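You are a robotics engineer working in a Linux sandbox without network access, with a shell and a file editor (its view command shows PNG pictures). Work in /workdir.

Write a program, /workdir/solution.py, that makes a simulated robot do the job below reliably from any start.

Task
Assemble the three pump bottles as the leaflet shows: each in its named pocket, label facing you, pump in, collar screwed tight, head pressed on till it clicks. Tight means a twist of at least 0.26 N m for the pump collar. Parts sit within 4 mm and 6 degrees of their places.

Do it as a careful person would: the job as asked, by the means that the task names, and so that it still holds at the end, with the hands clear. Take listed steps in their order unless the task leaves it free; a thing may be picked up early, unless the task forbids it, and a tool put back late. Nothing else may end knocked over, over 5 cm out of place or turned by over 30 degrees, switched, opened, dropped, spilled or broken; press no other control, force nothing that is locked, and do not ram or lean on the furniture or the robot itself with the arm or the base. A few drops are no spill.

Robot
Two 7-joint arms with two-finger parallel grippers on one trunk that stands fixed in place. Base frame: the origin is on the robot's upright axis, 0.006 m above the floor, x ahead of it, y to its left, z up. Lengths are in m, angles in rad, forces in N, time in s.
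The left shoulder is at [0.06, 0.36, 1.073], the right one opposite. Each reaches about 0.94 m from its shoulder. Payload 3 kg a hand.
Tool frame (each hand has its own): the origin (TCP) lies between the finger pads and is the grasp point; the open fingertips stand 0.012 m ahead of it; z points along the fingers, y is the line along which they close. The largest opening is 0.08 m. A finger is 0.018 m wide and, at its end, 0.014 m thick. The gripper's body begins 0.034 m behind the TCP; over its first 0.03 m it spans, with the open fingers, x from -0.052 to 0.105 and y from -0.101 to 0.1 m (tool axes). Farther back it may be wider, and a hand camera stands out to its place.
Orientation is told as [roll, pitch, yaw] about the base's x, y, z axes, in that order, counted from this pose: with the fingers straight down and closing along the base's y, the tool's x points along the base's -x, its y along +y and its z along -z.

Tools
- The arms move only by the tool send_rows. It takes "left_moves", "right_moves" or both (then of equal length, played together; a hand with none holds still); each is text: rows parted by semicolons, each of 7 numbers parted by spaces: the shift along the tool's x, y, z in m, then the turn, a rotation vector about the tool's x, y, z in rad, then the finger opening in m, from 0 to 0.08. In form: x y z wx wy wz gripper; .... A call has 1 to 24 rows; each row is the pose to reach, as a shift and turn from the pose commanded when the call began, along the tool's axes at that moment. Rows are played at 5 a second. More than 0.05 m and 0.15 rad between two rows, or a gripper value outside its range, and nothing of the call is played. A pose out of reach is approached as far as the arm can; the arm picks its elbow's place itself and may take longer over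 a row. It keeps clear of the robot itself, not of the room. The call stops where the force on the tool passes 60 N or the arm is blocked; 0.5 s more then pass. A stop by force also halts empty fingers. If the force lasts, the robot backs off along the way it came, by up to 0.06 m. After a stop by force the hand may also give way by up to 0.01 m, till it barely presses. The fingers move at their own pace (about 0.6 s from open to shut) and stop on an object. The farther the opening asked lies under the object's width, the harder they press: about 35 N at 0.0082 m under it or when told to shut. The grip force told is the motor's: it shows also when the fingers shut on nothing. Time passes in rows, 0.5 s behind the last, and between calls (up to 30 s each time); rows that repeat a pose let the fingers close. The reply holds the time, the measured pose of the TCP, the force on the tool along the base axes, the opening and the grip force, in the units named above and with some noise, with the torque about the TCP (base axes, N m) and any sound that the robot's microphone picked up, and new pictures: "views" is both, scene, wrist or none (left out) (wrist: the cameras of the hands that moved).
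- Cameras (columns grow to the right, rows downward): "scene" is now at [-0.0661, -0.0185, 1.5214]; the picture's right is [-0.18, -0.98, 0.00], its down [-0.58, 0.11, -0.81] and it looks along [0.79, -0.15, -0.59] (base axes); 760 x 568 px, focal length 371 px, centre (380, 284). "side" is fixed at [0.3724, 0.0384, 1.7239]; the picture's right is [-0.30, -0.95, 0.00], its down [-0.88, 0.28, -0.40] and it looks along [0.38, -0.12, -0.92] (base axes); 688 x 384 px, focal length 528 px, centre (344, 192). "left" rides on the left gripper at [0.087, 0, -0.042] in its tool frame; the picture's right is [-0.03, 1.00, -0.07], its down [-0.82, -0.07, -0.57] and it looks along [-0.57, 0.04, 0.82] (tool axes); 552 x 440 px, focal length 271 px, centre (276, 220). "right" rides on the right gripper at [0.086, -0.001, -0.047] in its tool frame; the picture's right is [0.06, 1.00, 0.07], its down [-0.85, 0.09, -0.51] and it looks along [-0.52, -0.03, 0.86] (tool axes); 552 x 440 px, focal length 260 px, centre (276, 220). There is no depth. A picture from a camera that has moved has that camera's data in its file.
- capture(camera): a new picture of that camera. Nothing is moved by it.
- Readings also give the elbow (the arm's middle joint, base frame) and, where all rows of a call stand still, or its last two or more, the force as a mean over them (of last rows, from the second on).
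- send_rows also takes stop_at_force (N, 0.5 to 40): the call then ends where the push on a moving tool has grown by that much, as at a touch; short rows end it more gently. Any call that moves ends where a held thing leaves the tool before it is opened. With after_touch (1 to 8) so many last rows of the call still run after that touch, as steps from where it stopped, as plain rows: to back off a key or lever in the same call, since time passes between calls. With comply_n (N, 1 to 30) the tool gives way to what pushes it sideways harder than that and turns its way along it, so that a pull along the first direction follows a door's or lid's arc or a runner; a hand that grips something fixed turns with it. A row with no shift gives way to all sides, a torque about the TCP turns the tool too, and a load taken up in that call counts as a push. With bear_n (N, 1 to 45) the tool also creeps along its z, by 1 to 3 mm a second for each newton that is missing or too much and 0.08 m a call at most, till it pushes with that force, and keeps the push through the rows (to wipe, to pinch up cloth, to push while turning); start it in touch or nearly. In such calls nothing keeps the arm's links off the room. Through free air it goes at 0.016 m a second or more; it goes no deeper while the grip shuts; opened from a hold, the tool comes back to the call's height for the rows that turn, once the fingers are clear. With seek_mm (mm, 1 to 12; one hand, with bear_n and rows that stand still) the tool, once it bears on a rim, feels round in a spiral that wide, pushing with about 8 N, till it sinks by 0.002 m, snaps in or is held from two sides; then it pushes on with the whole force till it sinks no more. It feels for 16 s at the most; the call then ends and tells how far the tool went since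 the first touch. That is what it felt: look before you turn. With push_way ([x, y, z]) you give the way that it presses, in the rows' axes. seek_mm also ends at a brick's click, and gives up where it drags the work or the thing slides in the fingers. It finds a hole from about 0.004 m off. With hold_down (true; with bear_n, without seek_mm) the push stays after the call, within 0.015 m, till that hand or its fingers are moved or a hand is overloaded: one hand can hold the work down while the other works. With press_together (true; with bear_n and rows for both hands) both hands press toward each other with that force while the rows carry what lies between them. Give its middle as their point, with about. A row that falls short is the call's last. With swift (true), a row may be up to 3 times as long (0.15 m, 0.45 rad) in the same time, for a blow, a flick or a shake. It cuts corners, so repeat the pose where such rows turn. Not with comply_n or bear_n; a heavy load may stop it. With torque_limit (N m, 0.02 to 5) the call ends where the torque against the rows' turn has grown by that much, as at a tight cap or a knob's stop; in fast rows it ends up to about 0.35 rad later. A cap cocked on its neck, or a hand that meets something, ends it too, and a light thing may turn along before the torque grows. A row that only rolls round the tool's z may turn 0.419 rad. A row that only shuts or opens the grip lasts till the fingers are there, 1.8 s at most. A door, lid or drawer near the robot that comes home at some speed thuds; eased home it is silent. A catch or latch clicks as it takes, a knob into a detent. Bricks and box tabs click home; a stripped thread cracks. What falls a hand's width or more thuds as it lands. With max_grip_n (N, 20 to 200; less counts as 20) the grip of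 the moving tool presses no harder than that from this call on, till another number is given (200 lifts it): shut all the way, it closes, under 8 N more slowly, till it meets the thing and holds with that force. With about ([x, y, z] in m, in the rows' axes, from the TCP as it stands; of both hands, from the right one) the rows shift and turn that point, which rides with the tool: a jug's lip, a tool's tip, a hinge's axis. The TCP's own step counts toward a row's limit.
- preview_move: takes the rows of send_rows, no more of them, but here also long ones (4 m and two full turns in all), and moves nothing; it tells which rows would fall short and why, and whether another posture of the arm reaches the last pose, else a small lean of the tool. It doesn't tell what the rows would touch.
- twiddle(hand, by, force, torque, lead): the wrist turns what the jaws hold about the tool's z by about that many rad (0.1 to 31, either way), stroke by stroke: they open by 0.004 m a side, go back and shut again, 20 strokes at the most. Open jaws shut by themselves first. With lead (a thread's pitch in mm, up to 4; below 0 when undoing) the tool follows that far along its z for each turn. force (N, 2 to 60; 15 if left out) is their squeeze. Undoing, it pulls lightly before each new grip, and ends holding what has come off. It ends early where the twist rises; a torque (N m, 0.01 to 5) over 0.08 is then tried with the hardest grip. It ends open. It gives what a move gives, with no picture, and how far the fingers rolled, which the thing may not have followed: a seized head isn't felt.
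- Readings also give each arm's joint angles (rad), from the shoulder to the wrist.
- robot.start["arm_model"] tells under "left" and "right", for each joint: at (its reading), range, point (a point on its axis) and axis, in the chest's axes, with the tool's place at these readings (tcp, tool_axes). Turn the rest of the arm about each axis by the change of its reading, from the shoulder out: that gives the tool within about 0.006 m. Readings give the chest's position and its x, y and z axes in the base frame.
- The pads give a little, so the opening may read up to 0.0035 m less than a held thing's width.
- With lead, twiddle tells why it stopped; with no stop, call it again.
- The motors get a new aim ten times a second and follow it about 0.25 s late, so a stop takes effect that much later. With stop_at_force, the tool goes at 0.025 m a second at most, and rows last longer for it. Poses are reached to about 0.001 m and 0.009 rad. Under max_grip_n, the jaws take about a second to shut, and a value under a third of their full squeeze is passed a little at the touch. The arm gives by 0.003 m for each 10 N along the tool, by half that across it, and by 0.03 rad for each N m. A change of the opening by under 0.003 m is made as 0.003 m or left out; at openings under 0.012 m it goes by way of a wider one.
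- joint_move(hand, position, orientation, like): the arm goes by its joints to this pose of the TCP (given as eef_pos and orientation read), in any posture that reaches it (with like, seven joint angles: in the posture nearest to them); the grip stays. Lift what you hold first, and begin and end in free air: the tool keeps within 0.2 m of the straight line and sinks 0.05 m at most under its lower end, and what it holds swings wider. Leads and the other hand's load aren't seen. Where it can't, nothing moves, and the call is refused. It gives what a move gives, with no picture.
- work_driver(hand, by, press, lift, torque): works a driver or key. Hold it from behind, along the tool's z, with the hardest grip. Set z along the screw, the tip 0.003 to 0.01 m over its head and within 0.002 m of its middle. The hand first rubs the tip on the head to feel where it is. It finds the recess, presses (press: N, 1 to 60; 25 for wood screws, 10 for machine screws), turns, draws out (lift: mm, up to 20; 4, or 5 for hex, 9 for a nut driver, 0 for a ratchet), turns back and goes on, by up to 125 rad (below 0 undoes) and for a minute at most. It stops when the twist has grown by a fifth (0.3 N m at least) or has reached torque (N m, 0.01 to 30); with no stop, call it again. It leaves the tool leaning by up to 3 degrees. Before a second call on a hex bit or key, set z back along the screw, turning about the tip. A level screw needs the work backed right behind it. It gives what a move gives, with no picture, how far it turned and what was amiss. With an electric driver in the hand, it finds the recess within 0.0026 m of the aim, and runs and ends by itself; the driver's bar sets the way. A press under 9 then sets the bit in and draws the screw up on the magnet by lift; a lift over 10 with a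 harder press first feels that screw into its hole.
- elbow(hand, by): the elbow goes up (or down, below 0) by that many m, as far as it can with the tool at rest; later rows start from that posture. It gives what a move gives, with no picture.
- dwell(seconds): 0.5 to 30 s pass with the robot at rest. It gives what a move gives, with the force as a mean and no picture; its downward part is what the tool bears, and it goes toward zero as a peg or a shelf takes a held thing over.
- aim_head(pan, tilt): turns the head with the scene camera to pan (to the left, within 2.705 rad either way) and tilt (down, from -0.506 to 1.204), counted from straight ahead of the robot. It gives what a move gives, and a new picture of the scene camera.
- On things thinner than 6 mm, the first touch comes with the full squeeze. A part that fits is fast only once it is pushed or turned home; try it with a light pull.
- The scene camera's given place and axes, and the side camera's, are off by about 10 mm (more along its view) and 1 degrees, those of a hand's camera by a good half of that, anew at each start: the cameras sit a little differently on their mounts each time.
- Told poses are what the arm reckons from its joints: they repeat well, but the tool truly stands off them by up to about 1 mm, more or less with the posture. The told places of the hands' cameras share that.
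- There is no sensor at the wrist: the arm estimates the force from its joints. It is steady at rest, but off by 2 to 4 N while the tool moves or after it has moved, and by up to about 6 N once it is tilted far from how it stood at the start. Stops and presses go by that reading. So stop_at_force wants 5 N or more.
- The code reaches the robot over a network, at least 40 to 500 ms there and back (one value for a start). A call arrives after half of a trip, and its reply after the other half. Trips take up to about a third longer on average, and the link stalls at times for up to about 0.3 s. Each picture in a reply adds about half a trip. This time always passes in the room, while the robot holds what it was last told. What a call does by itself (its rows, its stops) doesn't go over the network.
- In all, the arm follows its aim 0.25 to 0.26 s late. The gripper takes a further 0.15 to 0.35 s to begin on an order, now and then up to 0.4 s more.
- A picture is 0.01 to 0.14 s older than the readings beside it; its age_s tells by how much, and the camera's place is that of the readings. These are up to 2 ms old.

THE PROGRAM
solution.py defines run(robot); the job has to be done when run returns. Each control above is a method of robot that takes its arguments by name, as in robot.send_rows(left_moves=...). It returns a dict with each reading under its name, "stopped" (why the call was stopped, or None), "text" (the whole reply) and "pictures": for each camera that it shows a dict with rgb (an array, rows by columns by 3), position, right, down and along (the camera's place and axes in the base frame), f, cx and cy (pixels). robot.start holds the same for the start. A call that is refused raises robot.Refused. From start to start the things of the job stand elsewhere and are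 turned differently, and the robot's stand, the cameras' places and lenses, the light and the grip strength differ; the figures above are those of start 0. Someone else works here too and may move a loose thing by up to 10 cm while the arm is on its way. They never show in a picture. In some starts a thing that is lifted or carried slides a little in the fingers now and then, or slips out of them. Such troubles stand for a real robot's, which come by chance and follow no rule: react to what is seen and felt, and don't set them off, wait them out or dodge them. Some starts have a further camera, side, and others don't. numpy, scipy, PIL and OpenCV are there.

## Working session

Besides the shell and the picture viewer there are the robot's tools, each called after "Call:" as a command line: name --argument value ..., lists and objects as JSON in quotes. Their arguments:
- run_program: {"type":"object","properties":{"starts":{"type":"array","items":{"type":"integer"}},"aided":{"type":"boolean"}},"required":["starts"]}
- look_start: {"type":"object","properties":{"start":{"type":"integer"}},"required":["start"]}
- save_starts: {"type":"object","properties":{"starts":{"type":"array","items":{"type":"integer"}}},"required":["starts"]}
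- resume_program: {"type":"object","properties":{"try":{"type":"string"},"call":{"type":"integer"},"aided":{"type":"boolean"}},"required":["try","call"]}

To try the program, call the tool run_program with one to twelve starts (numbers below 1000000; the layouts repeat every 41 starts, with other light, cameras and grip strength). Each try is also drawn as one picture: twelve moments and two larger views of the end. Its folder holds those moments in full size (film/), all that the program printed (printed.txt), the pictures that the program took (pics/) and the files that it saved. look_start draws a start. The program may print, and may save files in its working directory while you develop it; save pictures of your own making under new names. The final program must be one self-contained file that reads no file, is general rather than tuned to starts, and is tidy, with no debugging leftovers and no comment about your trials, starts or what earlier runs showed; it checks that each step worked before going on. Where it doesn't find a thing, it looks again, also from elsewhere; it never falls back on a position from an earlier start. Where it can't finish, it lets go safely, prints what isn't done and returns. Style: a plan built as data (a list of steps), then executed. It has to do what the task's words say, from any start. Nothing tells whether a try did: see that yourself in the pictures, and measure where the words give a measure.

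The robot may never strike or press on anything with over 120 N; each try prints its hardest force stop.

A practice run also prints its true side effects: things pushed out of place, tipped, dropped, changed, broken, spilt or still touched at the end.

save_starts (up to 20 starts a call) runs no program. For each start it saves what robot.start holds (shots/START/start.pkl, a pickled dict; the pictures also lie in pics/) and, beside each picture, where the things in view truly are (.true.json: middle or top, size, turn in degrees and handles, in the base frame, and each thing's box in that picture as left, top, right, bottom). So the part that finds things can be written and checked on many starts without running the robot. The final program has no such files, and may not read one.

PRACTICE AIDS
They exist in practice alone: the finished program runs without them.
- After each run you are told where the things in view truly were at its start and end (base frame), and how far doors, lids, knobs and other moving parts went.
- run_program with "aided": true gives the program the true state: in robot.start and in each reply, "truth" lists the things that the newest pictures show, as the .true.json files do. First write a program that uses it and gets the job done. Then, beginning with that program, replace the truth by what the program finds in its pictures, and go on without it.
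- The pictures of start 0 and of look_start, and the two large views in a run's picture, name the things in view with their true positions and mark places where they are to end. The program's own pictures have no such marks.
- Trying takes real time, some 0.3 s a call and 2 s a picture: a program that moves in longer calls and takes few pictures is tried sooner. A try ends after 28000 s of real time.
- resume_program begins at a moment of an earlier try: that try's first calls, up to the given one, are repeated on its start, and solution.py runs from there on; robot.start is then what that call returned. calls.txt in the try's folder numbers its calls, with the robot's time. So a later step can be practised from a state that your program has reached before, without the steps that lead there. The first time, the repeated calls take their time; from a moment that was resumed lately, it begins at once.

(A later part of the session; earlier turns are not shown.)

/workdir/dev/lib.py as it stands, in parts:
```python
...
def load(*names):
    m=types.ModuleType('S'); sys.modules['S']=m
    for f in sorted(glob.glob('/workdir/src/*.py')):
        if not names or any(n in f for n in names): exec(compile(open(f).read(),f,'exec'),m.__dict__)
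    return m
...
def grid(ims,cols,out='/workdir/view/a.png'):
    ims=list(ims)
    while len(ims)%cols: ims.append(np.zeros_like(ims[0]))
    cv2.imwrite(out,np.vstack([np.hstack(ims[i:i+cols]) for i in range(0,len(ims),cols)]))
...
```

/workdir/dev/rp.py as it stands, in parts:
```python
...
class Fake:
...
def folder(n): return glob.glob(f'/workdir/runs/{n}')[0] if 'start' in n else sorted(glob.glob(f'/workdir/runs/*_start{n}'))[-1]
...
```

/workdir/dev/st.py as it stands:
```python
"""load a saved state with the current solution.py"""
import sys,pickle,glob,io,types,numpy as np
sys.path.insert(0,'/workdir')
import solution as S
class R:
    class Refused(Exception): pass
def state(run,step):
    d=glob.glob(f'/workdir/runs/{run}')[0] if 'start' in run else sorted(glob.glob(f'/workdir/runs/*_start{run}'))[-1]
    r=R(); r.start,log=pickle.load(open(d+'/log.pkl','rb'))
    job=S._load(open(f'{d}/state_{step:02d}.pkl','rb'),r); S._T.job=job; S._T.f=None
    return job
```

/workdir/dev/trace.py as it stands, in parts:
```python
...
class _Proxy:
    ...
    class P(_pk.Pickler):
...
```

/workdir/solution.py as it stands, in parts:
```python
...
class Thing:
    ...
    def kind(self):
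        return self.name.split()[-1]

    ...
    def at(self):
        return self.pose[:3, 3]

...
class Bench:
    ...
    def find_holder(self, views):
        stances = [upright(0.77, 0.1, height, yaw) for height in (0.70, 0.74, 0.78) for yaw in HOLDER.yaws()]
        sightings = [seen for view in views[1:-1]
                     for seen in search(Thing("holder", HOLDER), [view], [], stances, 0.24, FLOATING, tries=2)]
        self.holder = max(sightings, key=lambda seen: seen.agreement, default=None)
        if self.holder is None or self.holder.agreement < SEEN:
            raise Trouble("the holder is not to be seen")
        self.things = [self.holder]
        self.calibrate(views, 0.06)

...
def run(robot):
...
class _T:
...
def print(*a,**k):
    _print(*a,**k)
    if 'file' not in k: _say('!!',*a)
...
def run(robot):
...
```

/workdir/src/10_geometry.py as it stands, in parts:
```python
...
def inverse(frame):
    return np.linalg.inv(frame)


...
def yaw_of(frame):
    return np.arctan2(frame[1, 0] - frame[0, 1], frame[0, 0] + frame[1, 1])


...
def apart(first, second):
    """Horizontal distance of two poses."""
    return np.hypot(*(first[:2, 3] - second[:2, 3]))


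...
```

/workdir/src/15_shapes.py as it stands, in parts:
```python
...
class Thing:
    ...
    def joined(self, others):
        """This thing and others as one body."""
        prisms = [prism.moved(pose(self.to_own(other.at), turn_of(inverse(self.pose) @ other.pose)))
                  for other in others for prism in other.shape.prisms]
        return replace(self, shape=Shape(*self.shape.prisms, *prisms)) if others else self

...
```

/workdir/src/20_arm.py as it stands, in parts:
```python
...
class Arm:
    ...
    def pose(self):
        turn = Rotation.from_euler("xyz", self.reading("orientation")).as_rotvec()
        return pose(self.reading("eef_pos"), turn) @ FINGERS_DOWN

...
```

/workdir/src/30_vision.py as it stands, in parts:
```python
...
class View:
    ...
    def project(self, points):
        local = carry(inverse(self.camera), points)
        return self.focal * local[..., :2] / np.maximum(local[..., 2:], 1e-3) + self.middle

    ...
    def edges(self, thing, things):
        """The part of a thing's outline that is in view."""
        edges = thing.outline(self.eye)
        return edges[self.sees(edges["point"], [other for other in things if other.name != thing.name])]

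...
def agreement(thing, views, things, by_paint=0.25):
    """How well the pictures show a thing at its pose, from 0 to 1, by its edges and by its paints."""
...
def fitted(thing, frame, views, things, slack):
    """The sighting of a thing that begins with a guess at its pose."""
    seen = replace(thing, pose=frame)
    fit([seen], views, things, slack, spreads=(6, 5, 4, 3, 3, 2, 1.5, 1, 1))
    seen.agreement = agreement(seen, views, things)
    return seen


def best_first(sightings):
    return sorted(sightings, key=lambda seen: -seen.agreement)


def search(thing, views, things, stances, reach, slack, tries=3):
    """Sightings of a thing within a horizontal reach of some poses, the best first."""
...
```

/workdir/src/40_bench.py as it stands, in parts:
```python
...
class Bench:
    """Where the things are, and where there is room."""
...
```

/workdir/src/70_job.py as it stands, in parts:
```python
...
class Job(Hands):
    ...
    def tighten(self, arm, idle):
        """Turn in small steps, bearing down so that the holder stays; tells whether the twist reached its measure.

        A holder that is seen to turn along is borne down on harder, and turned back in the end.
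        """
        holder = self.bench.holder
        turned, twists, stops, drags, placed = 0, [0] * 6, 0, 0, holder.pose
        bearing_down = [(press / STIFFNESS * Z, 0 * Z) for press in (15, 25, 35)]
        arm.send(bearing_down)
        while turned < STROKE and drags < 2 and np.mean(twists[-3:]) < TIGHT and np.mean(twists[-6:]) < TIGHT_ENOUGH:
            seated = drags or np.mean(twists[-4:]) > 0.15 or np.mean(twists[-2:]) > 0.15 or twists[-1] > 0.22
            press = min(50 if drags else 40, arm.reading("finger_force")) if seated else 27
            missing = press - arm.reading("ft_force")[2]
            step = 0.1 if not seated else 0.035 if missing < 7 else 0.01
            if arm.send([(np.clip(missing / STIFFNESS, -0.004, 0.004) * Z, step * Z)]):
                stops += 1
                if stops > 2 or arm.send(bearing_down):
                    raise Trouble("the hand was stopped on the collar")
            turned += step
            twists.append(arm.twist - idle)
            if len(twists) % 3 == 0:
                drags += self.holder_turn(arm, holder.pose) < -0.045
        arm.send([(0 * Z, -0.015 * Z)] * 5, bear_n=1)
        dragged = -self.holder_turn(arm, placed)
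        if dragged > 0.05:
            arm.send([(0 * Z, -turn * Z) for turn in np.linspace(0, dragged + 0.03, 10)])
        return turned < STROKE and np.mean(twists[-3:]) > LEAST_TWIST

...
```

View /workdir/view/a.png

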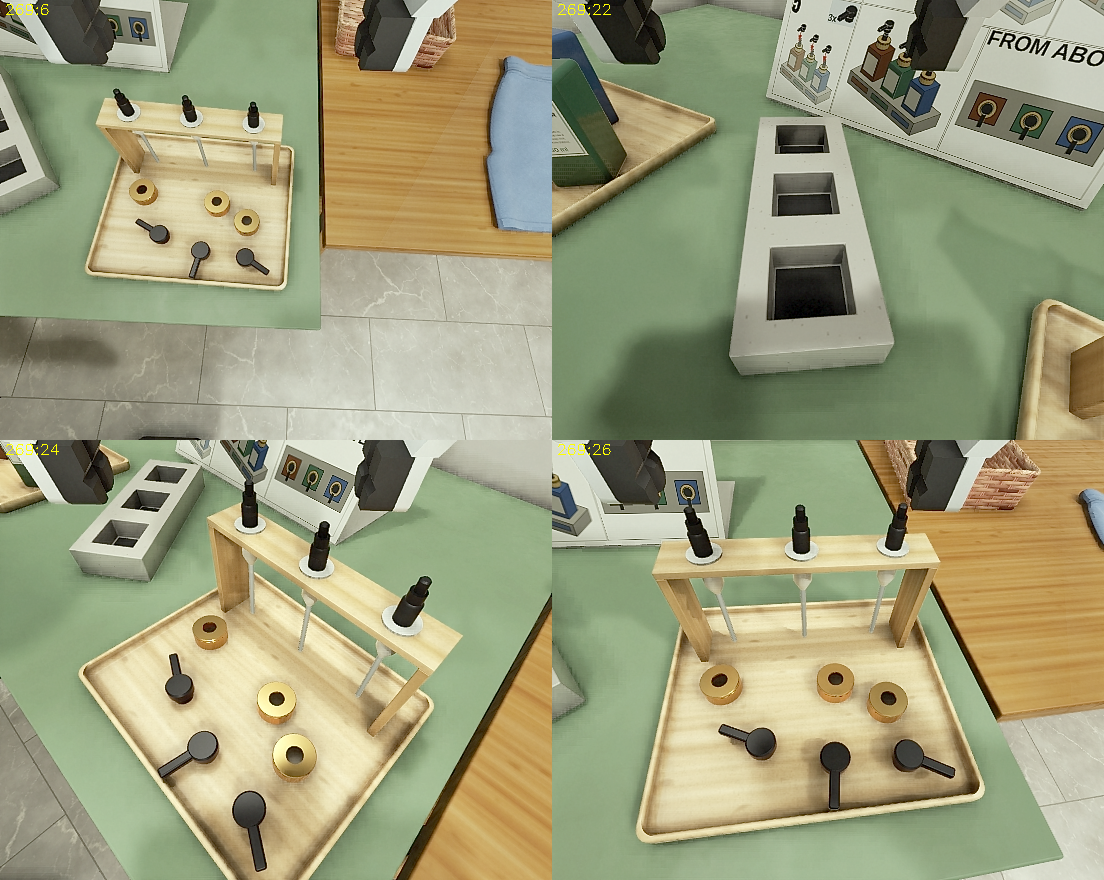

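```bash
cd /workdir/dev && cat > rq.py <<'E'
"""load a run's own program for a replay with hooks"""
import sys,types,io,numpy as np
from rp import Fake,End,folder
def prog(name,own=True):
    d=folder(name); S=types.ModuleType('R'); sys.modules['R']=S; S._REPLAY=1; f=(d if own else '/workdir')+'/solution.py'
    exec(compile(open(f).read(),f,'exec'),S.__dict__); S._T.f=io.StringIO(); S._print=lambda *a,**k:0; S._d=d; return S
def go(S,upto):
    R=Fake(S._d,upto); R.hook=None; S._R=R
    try: S.run(R)
    except End: pass
E
cat > q8.py <<'E'
from rq import *
S=prog('269'); f0=S.fit
def fit(things,views,*a,**k):
    r=f0(things,views,*a,**k)
    if sys._getframe(1).f_code.co_name=='calibrate':
        B=S._T.job.bench; print(len(views),'holder',B.holder.at,B.holder.scale.round(3),*[(x.mount_error*1e3).round() for x in S._T.job.arms],[round(S.agreement(t,views,B.things),2) for t in B.things])
        if len(a)>5: print('  guides',[(t.name[:1]+t.kind[:2],views.index(v),round(s.agreement,2),int((s.at[2]-t.at[2])*1e3)) for (t,v),s in a[5].items() if t is B.holder])
    return r
S.fit=fit; go(S,26)
E
python q8.py | sed 's/np.float64//g; s/[(),]//g'; grep " table" ../runs/047_start269/trace.txt | cut -c1-150 | tail -1; grep -h "   table" ../runs/0[2-4]*/trace.txt | awk '{printf "%.0f ",($4-$2)*1000}'; sed -n 1,175p ../src/30_vision.py
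```

```text
4 holder [0.8409 0.0996 0.7536] 1.004 [-1.  1.  5.  3.  1.  9.] [ 1. -1. -5. -0.  1.  3.] [0.88]
  guides ['hho' 1 0.91 -3 'hho' 2 0.87 6 'hho' 3 0.89 8]
4 holder [0.8398 0.1009 0.7494] 1.006 [-1. -1.  6.  5.  5.  9.] [ 1.  1. -7. 11.  0.  1.] [0.88]
10 holder [0.8376 0.0992 0.7428] 1.004 [-3. -7. 13.  2.  5.  9.] [-1. -5. -1.  9.  2.  1.] [0.89 0.8 0.71 0.74 0.7 0.71 0.67 0.65 0.78 0.75 0.77 0.85 0.87 0.78]
  guides ['hho' 1 0.91 6 'hho' 2 0.87 6 'hho' 3 0.89 6 'hho' 4 0.84 5 'hho' 5 0.87 7 'hho' 7 0.94 6 'hho' 8 0.84 5]
10 holder [0.8377 0.0991 0.743 ] 1.005 [-3. -7. 13.  2.  5.  9.] [-1. -5. -1.  9.  1.  1.] [0.89 0.8 0.71 0.74 0.72 0.72 0.69 0.74 0.78 0.75 0.78 0.85 0.87 0.78]
   table 0.7444 seen 0.7436 scale 1.005 [] [-3.422  -6.3333 11.1124  1.6306  6.0593  9.9583] [-1.1892 -3.8004 -3.1104  9.2425  1.3988  0.1526]
0 -3 -4 -1 -1 -2 -2 -2 0 -2 -0 1 -2 -2 -1 -0 0 -1 -2 0 -1 -2 -0 -1 -1 -1 -3 2 1 -1 -2 0 0 -1 -1 -1 1 -2 1 -2 2 -0 -0 -1 -0 -1 -1 -1 0 -3 -1 -0 -3 -2 0 -3 -1 0 1 -1 -0 -2 -2 2 -1 -1 -3 -2 -0 -3 1 -2 -2 -2 -2 3 0 -2 0 4 -2 -1 0 -2 -3 0 1 0 -3 -0 0 -2 -1 -0 0 -1 -1 -2 -2 -3 1 -1 
# ---------------------------------------------------------------- pictures

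TABLE_GREEN = np.float32([108, 126, 100])


def ramp(values, none, full):
    return np.clip((values - none) / (full - none), 0, 1)


def tints(colours):
    """How much redder and how much bluer than green the colours are, and how light."""
    red, green, blue = np.moveaxis(np.log((np.maximum(colours, 0) + 8) / 108), -1, 0)
    return red - green, blue - green, np.maximum(np.maximum(red, green), blue)


def paints_of(colours):
    """How much the colours look like each of the paints; a difference of 1 is a clear one."""
    red, blue, light = tints(colours)
    lit, brown = ramp(light, -1.0, -0.25), ramp(red + 0.25 * blue, 0.25, 0.5)
    likeness = {"plain": 0 * lit, "black": -light / 0.7, "brown": brown,
                "pale": lit * ramp(red, -0.15, -0.03) * ramp(np.hypot(red, blue), 0.55, 0.25),
                "wood": lit * ramp(red, 0.0, 0.12) * ramp(red - blue, 0.25, 0.5),
                "brass": (1 - brown) * ramp(red, -0.15, 0.0) * ramp(blue, -0.35, -1.0),
                "green": ramp(red, -0.2, -0.42) * ramp(blue, 0.0, -0.15),
                "blue": ramp(red, 0.05, -0.2) * ramp(blue, 0.0, 0.3)}
    return np.stack([likeness[paint] for paint in PAINTS], axis=-1)


def table_colour(image):
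    """The colour of the table, which is the greenest large thing in an overview."""
    red, _, light = tints(image)
    lit = light > np.percentile(light, 30)
    return np.median(image[lit & (red < np.percentile(red[lit], 20))], axis=0)


def edge_directions(image):
    """At each pixel, the direction across the edge as a doubled angle; its length tells how clear it is."""
    across, down = (cv2.Sobel(np.sqrt(image + 10), -1, *order) for order in ((1, 0), (0, 1)))
    cosine, sine, energy = (cv2.GaussianBlur(product.sum(axis=2), (0, 0), 0.8)
                            for product in (across ** 2 - down ** 2, 2 * across * down, across ** 2 + down ** 2))
    return (cosine + 1j * sine) / (energy + np.percentile(energy, 40) + 1e-3)


class View:
    """A picture of a hand camera, and where it was taken."""

    def __init__(self, arm, picture):
        self.arm = arm
        self.tool = camera_pose(picture) @ inverse(arm.told_mount)
        self.focal, self.middle = picture["f"], np.array([picture["cx"], picture["cy"]]) - 0.5
        self.image = cv2.GaussianBlur(np.float32(picture["rgb"]), (0, 0), 0.7)
        if arm.balance is None:
            arm.balance = TABLE_GREEN / table_colour(self.image)
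        self.image *= arm.balance
        self.clear = np.pad(np.ones(self.image.shape[:2], np.uint8)[3:-3, 3:-3], 3)
        for prism in fingers_at(round(arm.width, 3)):
            pixels = self.project(carry(self.tool, prism.centre + 1.12 * (prism.edges["point"] - prism.centre)))
            cv2.fillConvexPoly(self.clear, cv2.convexHull(np.int32(pixels)), 0)
        self.paints = np.where(self.clear[..., None], paints_of(self.image), np.nan).astype(np.float32)
        self.directions = edge_directions(self.image)

    @property
    def camera(self):
        return self.tool @ self.arm.mount

    @property
    def eye(self):
        return self.camera[:3, 3]

    def project(self, points):
        local = carry(inverse(self.camera), points)
        return self.focal * local[..., :2] / np.maximum(local[..., 2:], 1e-3) + self.middle

    def cells(self, pixels):
        """Row and column of pixels; those outside the picture fall on its masked border."""
        return tuple(np.clip(pixels[..., 1 - axis] + 0.5, 0, size - 1).astype(int)
                     for axis, size in enumerate(self.clear.shape))

    def colours(self, points):
        return self.image[self.cells(self.project(points))]

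    def sees(self, points, things):
        seen, eye = self.clear[self.cells(self.project(points))] > 0, self.eye
        for thing in things:
            if seen.any():
                seen[seen] = ~thing.hides(eye, points[seen])
        return seen

    def edges(self, thing, things):
        """The part of a thing's outline that is in view."""
        edges = thing.outline(self.eye)
        return edges[self.sees(edges["point"], [other for other in things if other.name != thing.name])]

    def across(self, points, directions):
        """Pixels of points on edges, and the picture's directions across the edges."""
        pixels = self.project(points)
        return pixels, unit(self.project(points + 1e-4 * directions) - pixels)[..., ::-1] * (1, -1)

    def nearest_steps(self, pixels, normals, spread):
        """How far along each normal the likeliest step of colour lies, and how clear it is."""
        offsets = np.arange(-np.ceil(2.5 * spread) - 1.5, np.ceil(2.5 * spread) + 1.6, 0.5)
        profiles = cv2.remap(self.image, np.float32(pixels[:, None] + offsets[:, None] * normals[:, None]), None,
                             cv2.INTER_CUBIC, borderMode=cv2.BORDER_REPLICATE)
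        slopes = norm(profiles[:, 2:] - profiles[:, :-2]) / np.sqrt(4 * profiles.mean(axis=(1, 2)) + 40)[:, None]
        before, peak, after = slopes[:, :-2], slopes[:, 1:-1], slopes[:, 2:]
        places = offsets[2:-2] + 0.25 * (after - before) / np.maximum(2 * peak - before - after, 1e-6)
        merit = np.where((peak >= before) & (peak > after), peak * np.exp(-0.5 * (offsets[2:-2] / spread) ** 2), 0)
        best = np.arange(len(pixels)), merit.argmax(axis=1)
        return np.where(merit[best] > 0, places[best], 0), merit[best] ** 2 / (merit[best] ** 2 + 1)

    def contrasts(self, edges, shifts=np.zeros(3), narrow=1.0):
        """For shifted edges, how much more of their paint lies just inside them than just outside."""
        outward = narrow * edges["margin"][:, None] * unit(np.cross(edges["direction"], self.eye - edges["point"]))
        inner, outer = (self.paints[(*self.cells(self.project(edges["point"] + side * outward + shifts[..., None, :])),
                                     edges["paint"])] for side in SIDES)
        return np.clip(np.nan_to_num(inner - outer), -1, 1)


def fit(moving, views, things, slack, shared=(0, 0), mounts=(0, 0), spreads=(4, 3, 2, 1.5, 1, 1), guides=None):
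    """Move things till their outlines lie on the pictures' edges, or on those of their guides.

    The columns of slack are the shifts and turns by which each may be off; shared tells the same for
    their common height and scale, and mounts for the cameras' shift and turn on the hands.
    """
    arms = list(dict.fromkeys(view.arm for view in views))
    slacks = linalg.block_diag(*shared, *[slack] * len(moving), *np.tile(np.repeat(mounts, 3), len(arms)))
    gone = np.linalg.pinv(slacks) @ np.concatenate([np.zeros(2 + 6 * len(moving)), *(arm.mount_error for arm in arms)])
    outlines, first_cameras = {}, {view: view.camera for view in views}
    for count, spread in enumerate(spreads):
        matrix, pull = np.eye(len(slacks)), -gone
        for thing, view in guides or itertools.product(moving, views):
            if count % 3 == 0:
                edges = view.edges(thing, things)
                outlines[thing, view] = thing.to_own(edges["point"]), edges["direction"]
            own_points, directions = outlines[thing, view]
            if len(own_points) < 6:
                continue
            points, camera = thing.to_base(own_points), view.camera
            pixels, normals = view.across(points, directions)
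            if guides:
                aims = carry(camera @ inverse(first_cameras[view]), guides[thing, view].to_base(own_points))
                misses, weights = dot(view.project(aims) - pixels, normals), 1
            else:
                misses, weights = view.nearest_steps(pixels, normals, spread)
            local, levers = carry(inverse(camera), points), points - thing.at
            seen_rate = np.column_stack([view.focal * normals, dot(view.middle - pixels, normals)]) / local[:, 2:]
            rate = seen_rate @ camera[:3, :3].T
            first, mount = 2 + 6 * moving.index(thing), 2 + 6 * (len(moving) + arms.index(view.arm))
            columns = np.r_[0:2, first:first + 6, mount:mount + 6]
            rates = np.column_stack([rate[:, 2], dot(rate, levers), rate, np.cross(levers, rate),
                                     -seen_rate, -np.cross(local, seen_rate)]) @ slacks[np.ix_(columns, columns)]
            weights = weights / (0.25 * spread ** 2 + misses ** 2)
            matrix[np.ix_(columns, columns)] += (rates.T * weights) @ rates
            pull[columns] += (rates.T * weights) @ misses
        step = np.linalg.solve(matrix, pull)
        gone, change = gone + step, slacks @ step
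        twists = change[2:].reshape(-1, 6)
        for thing, twist in zip(moving, twists):
            thing.pose = pose(thing.at + twist[:3] + change[0] * Z, twist[3:]) @ shifted(thing.pose, -thing.at)
            thing.scale *= 1 + change[1]
        for arm, twist in zip(arms, twists[len(moving):]):
            arm.mount_error = arm.mount_error + twist


def agreement(thing, views, things, by_paint=0.25):
    """How well the pictures show a thing at its pose, from 0 to 1, by its edges and by its paints."""
    matches, contrasts = [], []
    for view in views:
        edges = view.edges(thing, things)
        pixels, normals = view.across(edges["point"], edges["direction"])
        matches.extend((view.directions[view.cells(pixels)] * (normals @ (1, -1j)) ** 2).real)
        contrasts.extend(view.contrasts(edges[edges["paint"] > 0], narrow=0.6))
    match, contrast = (max(sum(values), 0) / (len(values) + 5) for values in (matches, contrasts))
    return match ** (1 - by_paint) * contrast ** by_paint
```

```bash
cd /workdir/dev && python - <<'E'
import st
print('holder after 2nd survey',st.state('269',1).bench.holder.at)
E
sed -n '/^def overlay/,/^def /p;/^def grid/,/^def /p' lib.py | head -40; cat > q9.py <<'E'
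from rq import *
import cv2,pickle
from lib import grid
S=prog('258'); s0=S.Bench.spot; ims=[]; keep=[]
def spot(B,t,views,*a,**k):
    r=s0(B,t,views,*a,**k)
    if sys._getframe(1).f_code.co_name=='holder_turn' and not r and len(ims)<4:
        v=views[0]; whole=t.joined(B.load(t)); piv=S.pose(v.tool[:3,3]); A=np.arange(-.4,.1,.01)
        W=[S.replace(whole,pose=piv@S.pose(turn=x*S.Z)@S.inverse(piv)@t.pose) for x in A]
        sc=np.array([S.agreement(w,[v],[]) for w in W]); print(S._R.n,'best',A[sc.argmax()].round(2),(sc[::2]*100).astype(int))
        im=np.uint8(255*np.clip(v.image/255,0,1)**.65)[...,::-1].copy()
        for p in v.project(v.edges(W[sc.argmax()],[])['point']): cv2.circle(im,tuple(int(x) for x in p),1,(0,0,255),-1)
        ims.append(im[::-1,::-1].copy())
    return r
S.Bench.spot=spot; go(S,300); grid(ims,2)
E
python q9.py
```

```text
holder after 2nd survey [0.7637 0.0731 0.7444]
def overlay(S,v,things,allt=None,s=3,crop=None,size=None):
    im=cv2.resize(v.rgb[...,::-1],None,fx=s,fy=s,interpolation=cv2.INTER_CUBIC)
    for t in things:
        p=v.edges(t,allt or things)["point"]
        for q in v.project(p): cv2.circle(im,tuple(int(round(c)) for c in (q+.5)*s-.5),1,(255,0,255),-1)
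    if crop is not None:
        c=(v.project(np.array(crop))*s).astype(int); w,h=size
        im=cv2.getRectSubPix(im,(w,h),(float(np.clip(c[0],0,im.shape[1]-1)),float(np.clip(c[1],0,im.shape[0]-1))))
    return cv2.rotate(im,cv2.ROTATE_180)
def grid(ims,cols,out='/workdir/view/a.png'):
def grid(ims,cols,out='/workdir/view/a.png'):
    ims=list(ims)
    while len(ims)%cols: ims.append(np.zeros_like(ims[0]))
    cv2.imwrite(out,np.vstack([np.hstack(ims[i:i+cols]) for i in range(0,len(ims),cols)]))
def calibrated(S,f):Traceback (most recent call last):
  File "/workdir/dev/q9.py", line 15, in <module>
    S.Bench.spot=spot; go(S,300); grid(ims,2)
                                  ~~~~^^^^^^^
  File "/workdir/dev/lib.py", line 46, in grid
    cv2.imwrite(out,np.vstack([np.hstack(ims[i:i+cols]) for i in range(0,len(ims),cols)]))
                    ~~~~~~~~~^^^^^^^^^^^^^^^^^^^^^^^^^^^^^^^^^^^^^^^^^^^^^^^^^^^^^^^^^^^^
    return _nx.concatenate(arrs, 0, dtype=dtype, casting=casting)
           ~~~~~~~~~~~~~~~^^^^^^^^^^^^^^^^^^^^^^^^^^^^^^^^^^^^^^^
ValueError: need at least one array to concatenate
```

View /workdir/view/a.png

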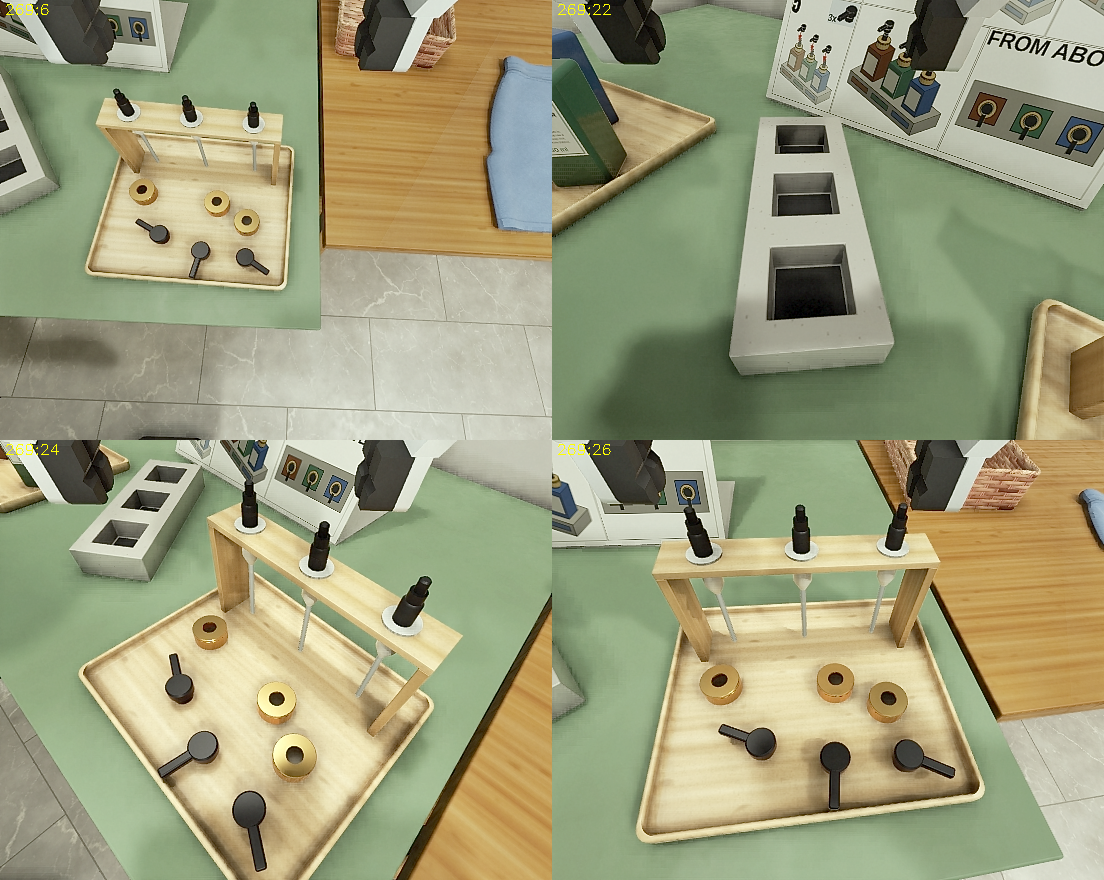

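```bash
cd /workdir/dev && grep -B1 "spot holder False" ../runs/047_start258/trace.txt | grep PIC | cut -d' ' -f1 | paste -sd' '; sed -i 's/go(S,300)/go(S,620)/; s/len(ims)<4/len(ims)<4 and (keep.append(1) or len(keep) in (1,3,4,6))/' q9.py; python q9.py
```

```text
302 306 309 607 611 615
302 best -0.03 [ 5  3  2  1  0  3  6  7 10  7  9  9 10 12 13 18 19 19 22 24 23 19 20 17 16]
309 best -0.27 [ 9 12 14 15 15 19 19 18 19 18 15 14 16 10  3  8  6  7  4  1  2  0  2  4  2]
```

View /workdir/view/a.png

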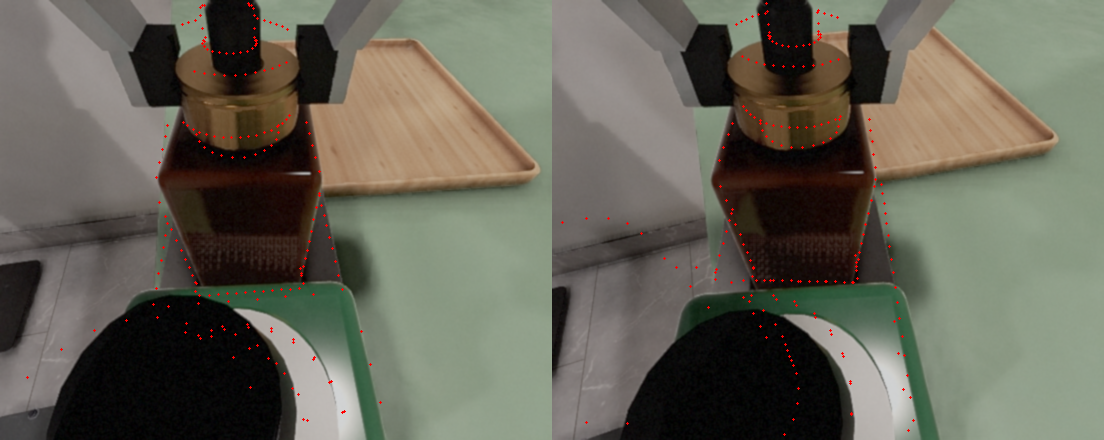

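```bash
cd /workdir/dev && cat > q10.py <<'E'
from rq import *
import multiprocessing as mp,glob,re
def one(name):
    S=prog(name); s0=S.Bench.spot; out={}; last={}
    def spot(B,t,views,*a,**k):
        if sys._getframe(1).f_code.co_name=='holder_turn':
            v=views[0]; b=min((x for x in B.things if x.kind=='bottle'),key=lambda x:S.apart(x.pose,v.tool))
            first,prev=last.setdefault(b.name,[b.pose,b.pose])
            seen=S.best_first(S.fitted(b,prev@S.pose(turn=x*S.Z),[v],B.things,np.diag((.002,.002,0,0,0,.1))) for x in (0,-.1,-.2,-.3))[0]
            last[b.name][1]=seen.pose; out.setdefault(b.name,[]).append((np.degrees(S.yaw_of(S.inverse(first)@seen.pose)),seen.agreement))
        return s0(B,t,views,*a,**k)
    S.Bench.spot=spot; go(S,int(re.search(r'STEP 14 .* (\d+)',open(S._d+'/trace.txt').read())[1]))
    return '\n'.join(f'{name} a{min(x[1] for x in o):.2f} '+' '.join('%.0f'%x[0] for x in o).replace('-0','0') for o in out.values())
with mp.Pool(2) as P: print('\n'.join(P.map(one,'258 264 265 266 267 268'.split(),1)))
E
python q10.py; python - <<'E'
import glob,re,numpy as np
pos=[]
for d in sorted(glob.glob('/workdir/runs/0[2-4]*')):
    try: T=open(d+'/trace.txt').read().split('== STEP')[1:]
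    except: continue
    for t in T:
        if 'collar tight' not in t.split('\n')[0]: continue
        y=[float(m.split(',')[2]) for m in re.findall(r'tighten \[.*?\] \[(.*?)\]',t.split('.grip ')[-1])]
        if y: pos.append((y[0]-y[-1])%(2*np.pi))
print(np.histogram(pos,np.arange(0,2.7,.2))[0])
E
```

```text
258 a0.42 -3 -10 -7 -1 -6 -12 -9 -5 -2 4 -8 -1 -1 0 -1 -8 -1 -9 -1 0 -1 0 -4 -7 -12 -16
258 a0.34 -2 -2 -8 -11 -10 -3 -16 -12 -23 -39 -59 -81 -91 -94 -102 -98 -94 -94 -89 -90 -100 -92 -92 -94
258 a0.16 -6 -8 -15 -22 -41 -57 -81 -86 -84 -89 -99 -100 -101 -108 -101 -95 -97 -109 -117 -130 -130 -135 -138 -148 -159 171 166 153 150 152 158 143 137 137 130 113 93
264 a0.14 -6 -11 -27 -43 -63 -63 -61 -90 -89 -95 -97 -101 -91 -93 -96 -102 -103 -105
264 a0.21 -6 -7 -19 -37 -36 -40 -62 -89 -96 -96 -95 -92 -94 -98 -96 -100 -104 -104
264 a0.42 -2 -7 -5 1 -11 2 -4 -3 -1 -1 3 -6 -4 -3 -2 0 -3 -13
265 a0.47 0 -8 -5 0 -7 5 -6 -4 -5 2 -8 -2 -1 -4 -9 -2
265 a0.34 3 -7 -1 -1 -7 2 -1 -4 -5 1 -9 -4 -3 -1 -1 -18 -17 -22 -11 -8 -7
265 a0.28 -2 -5 1 0 -1 5 -3 -12 -13 1 0 3 -15 -13 -17 -12 -14 -28 -28 -32
266 a0.40 -2 -2 0 -1 1 1 -3 -4 -4 1 -2 -2 -3 -7
266 a0.43 -3 -3 -7 -1 -12 -8 -7 -3 1 3 -4 -5 -4
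266 a0.43 3 -6 -10 0 -6 -2 -3 0 1 4 -1 -1 -1
267 a0.36 1 -13 -3 0 -8 -2 -9 -7 -7 -3 1 6 0 0
267 a0.53 0 -11 -2 -3 -3 2 -7 4 3 3 -9 2 -4
267 a0.53 -1 -5 -1 -2 -4 4 -8 3 5 -1 -1 -1 -1 -2
268 a0.46 2 -9 -5 0 -7 -4 -8 2 -8 2 -11 -5 0 -5 -4 -10
268 a0.34 -5 -9 0 -1 -7 6 -7 -7 -11 -26 -13 -2 1 -4 -2 0
268 a0.58 -1 -7 -8 -1 -11 -13 -6 2 3 0 -7 -4 -4 -3 0 -2
[16 31 22 17 20 22 14 33 25  3 27 19  1]
```

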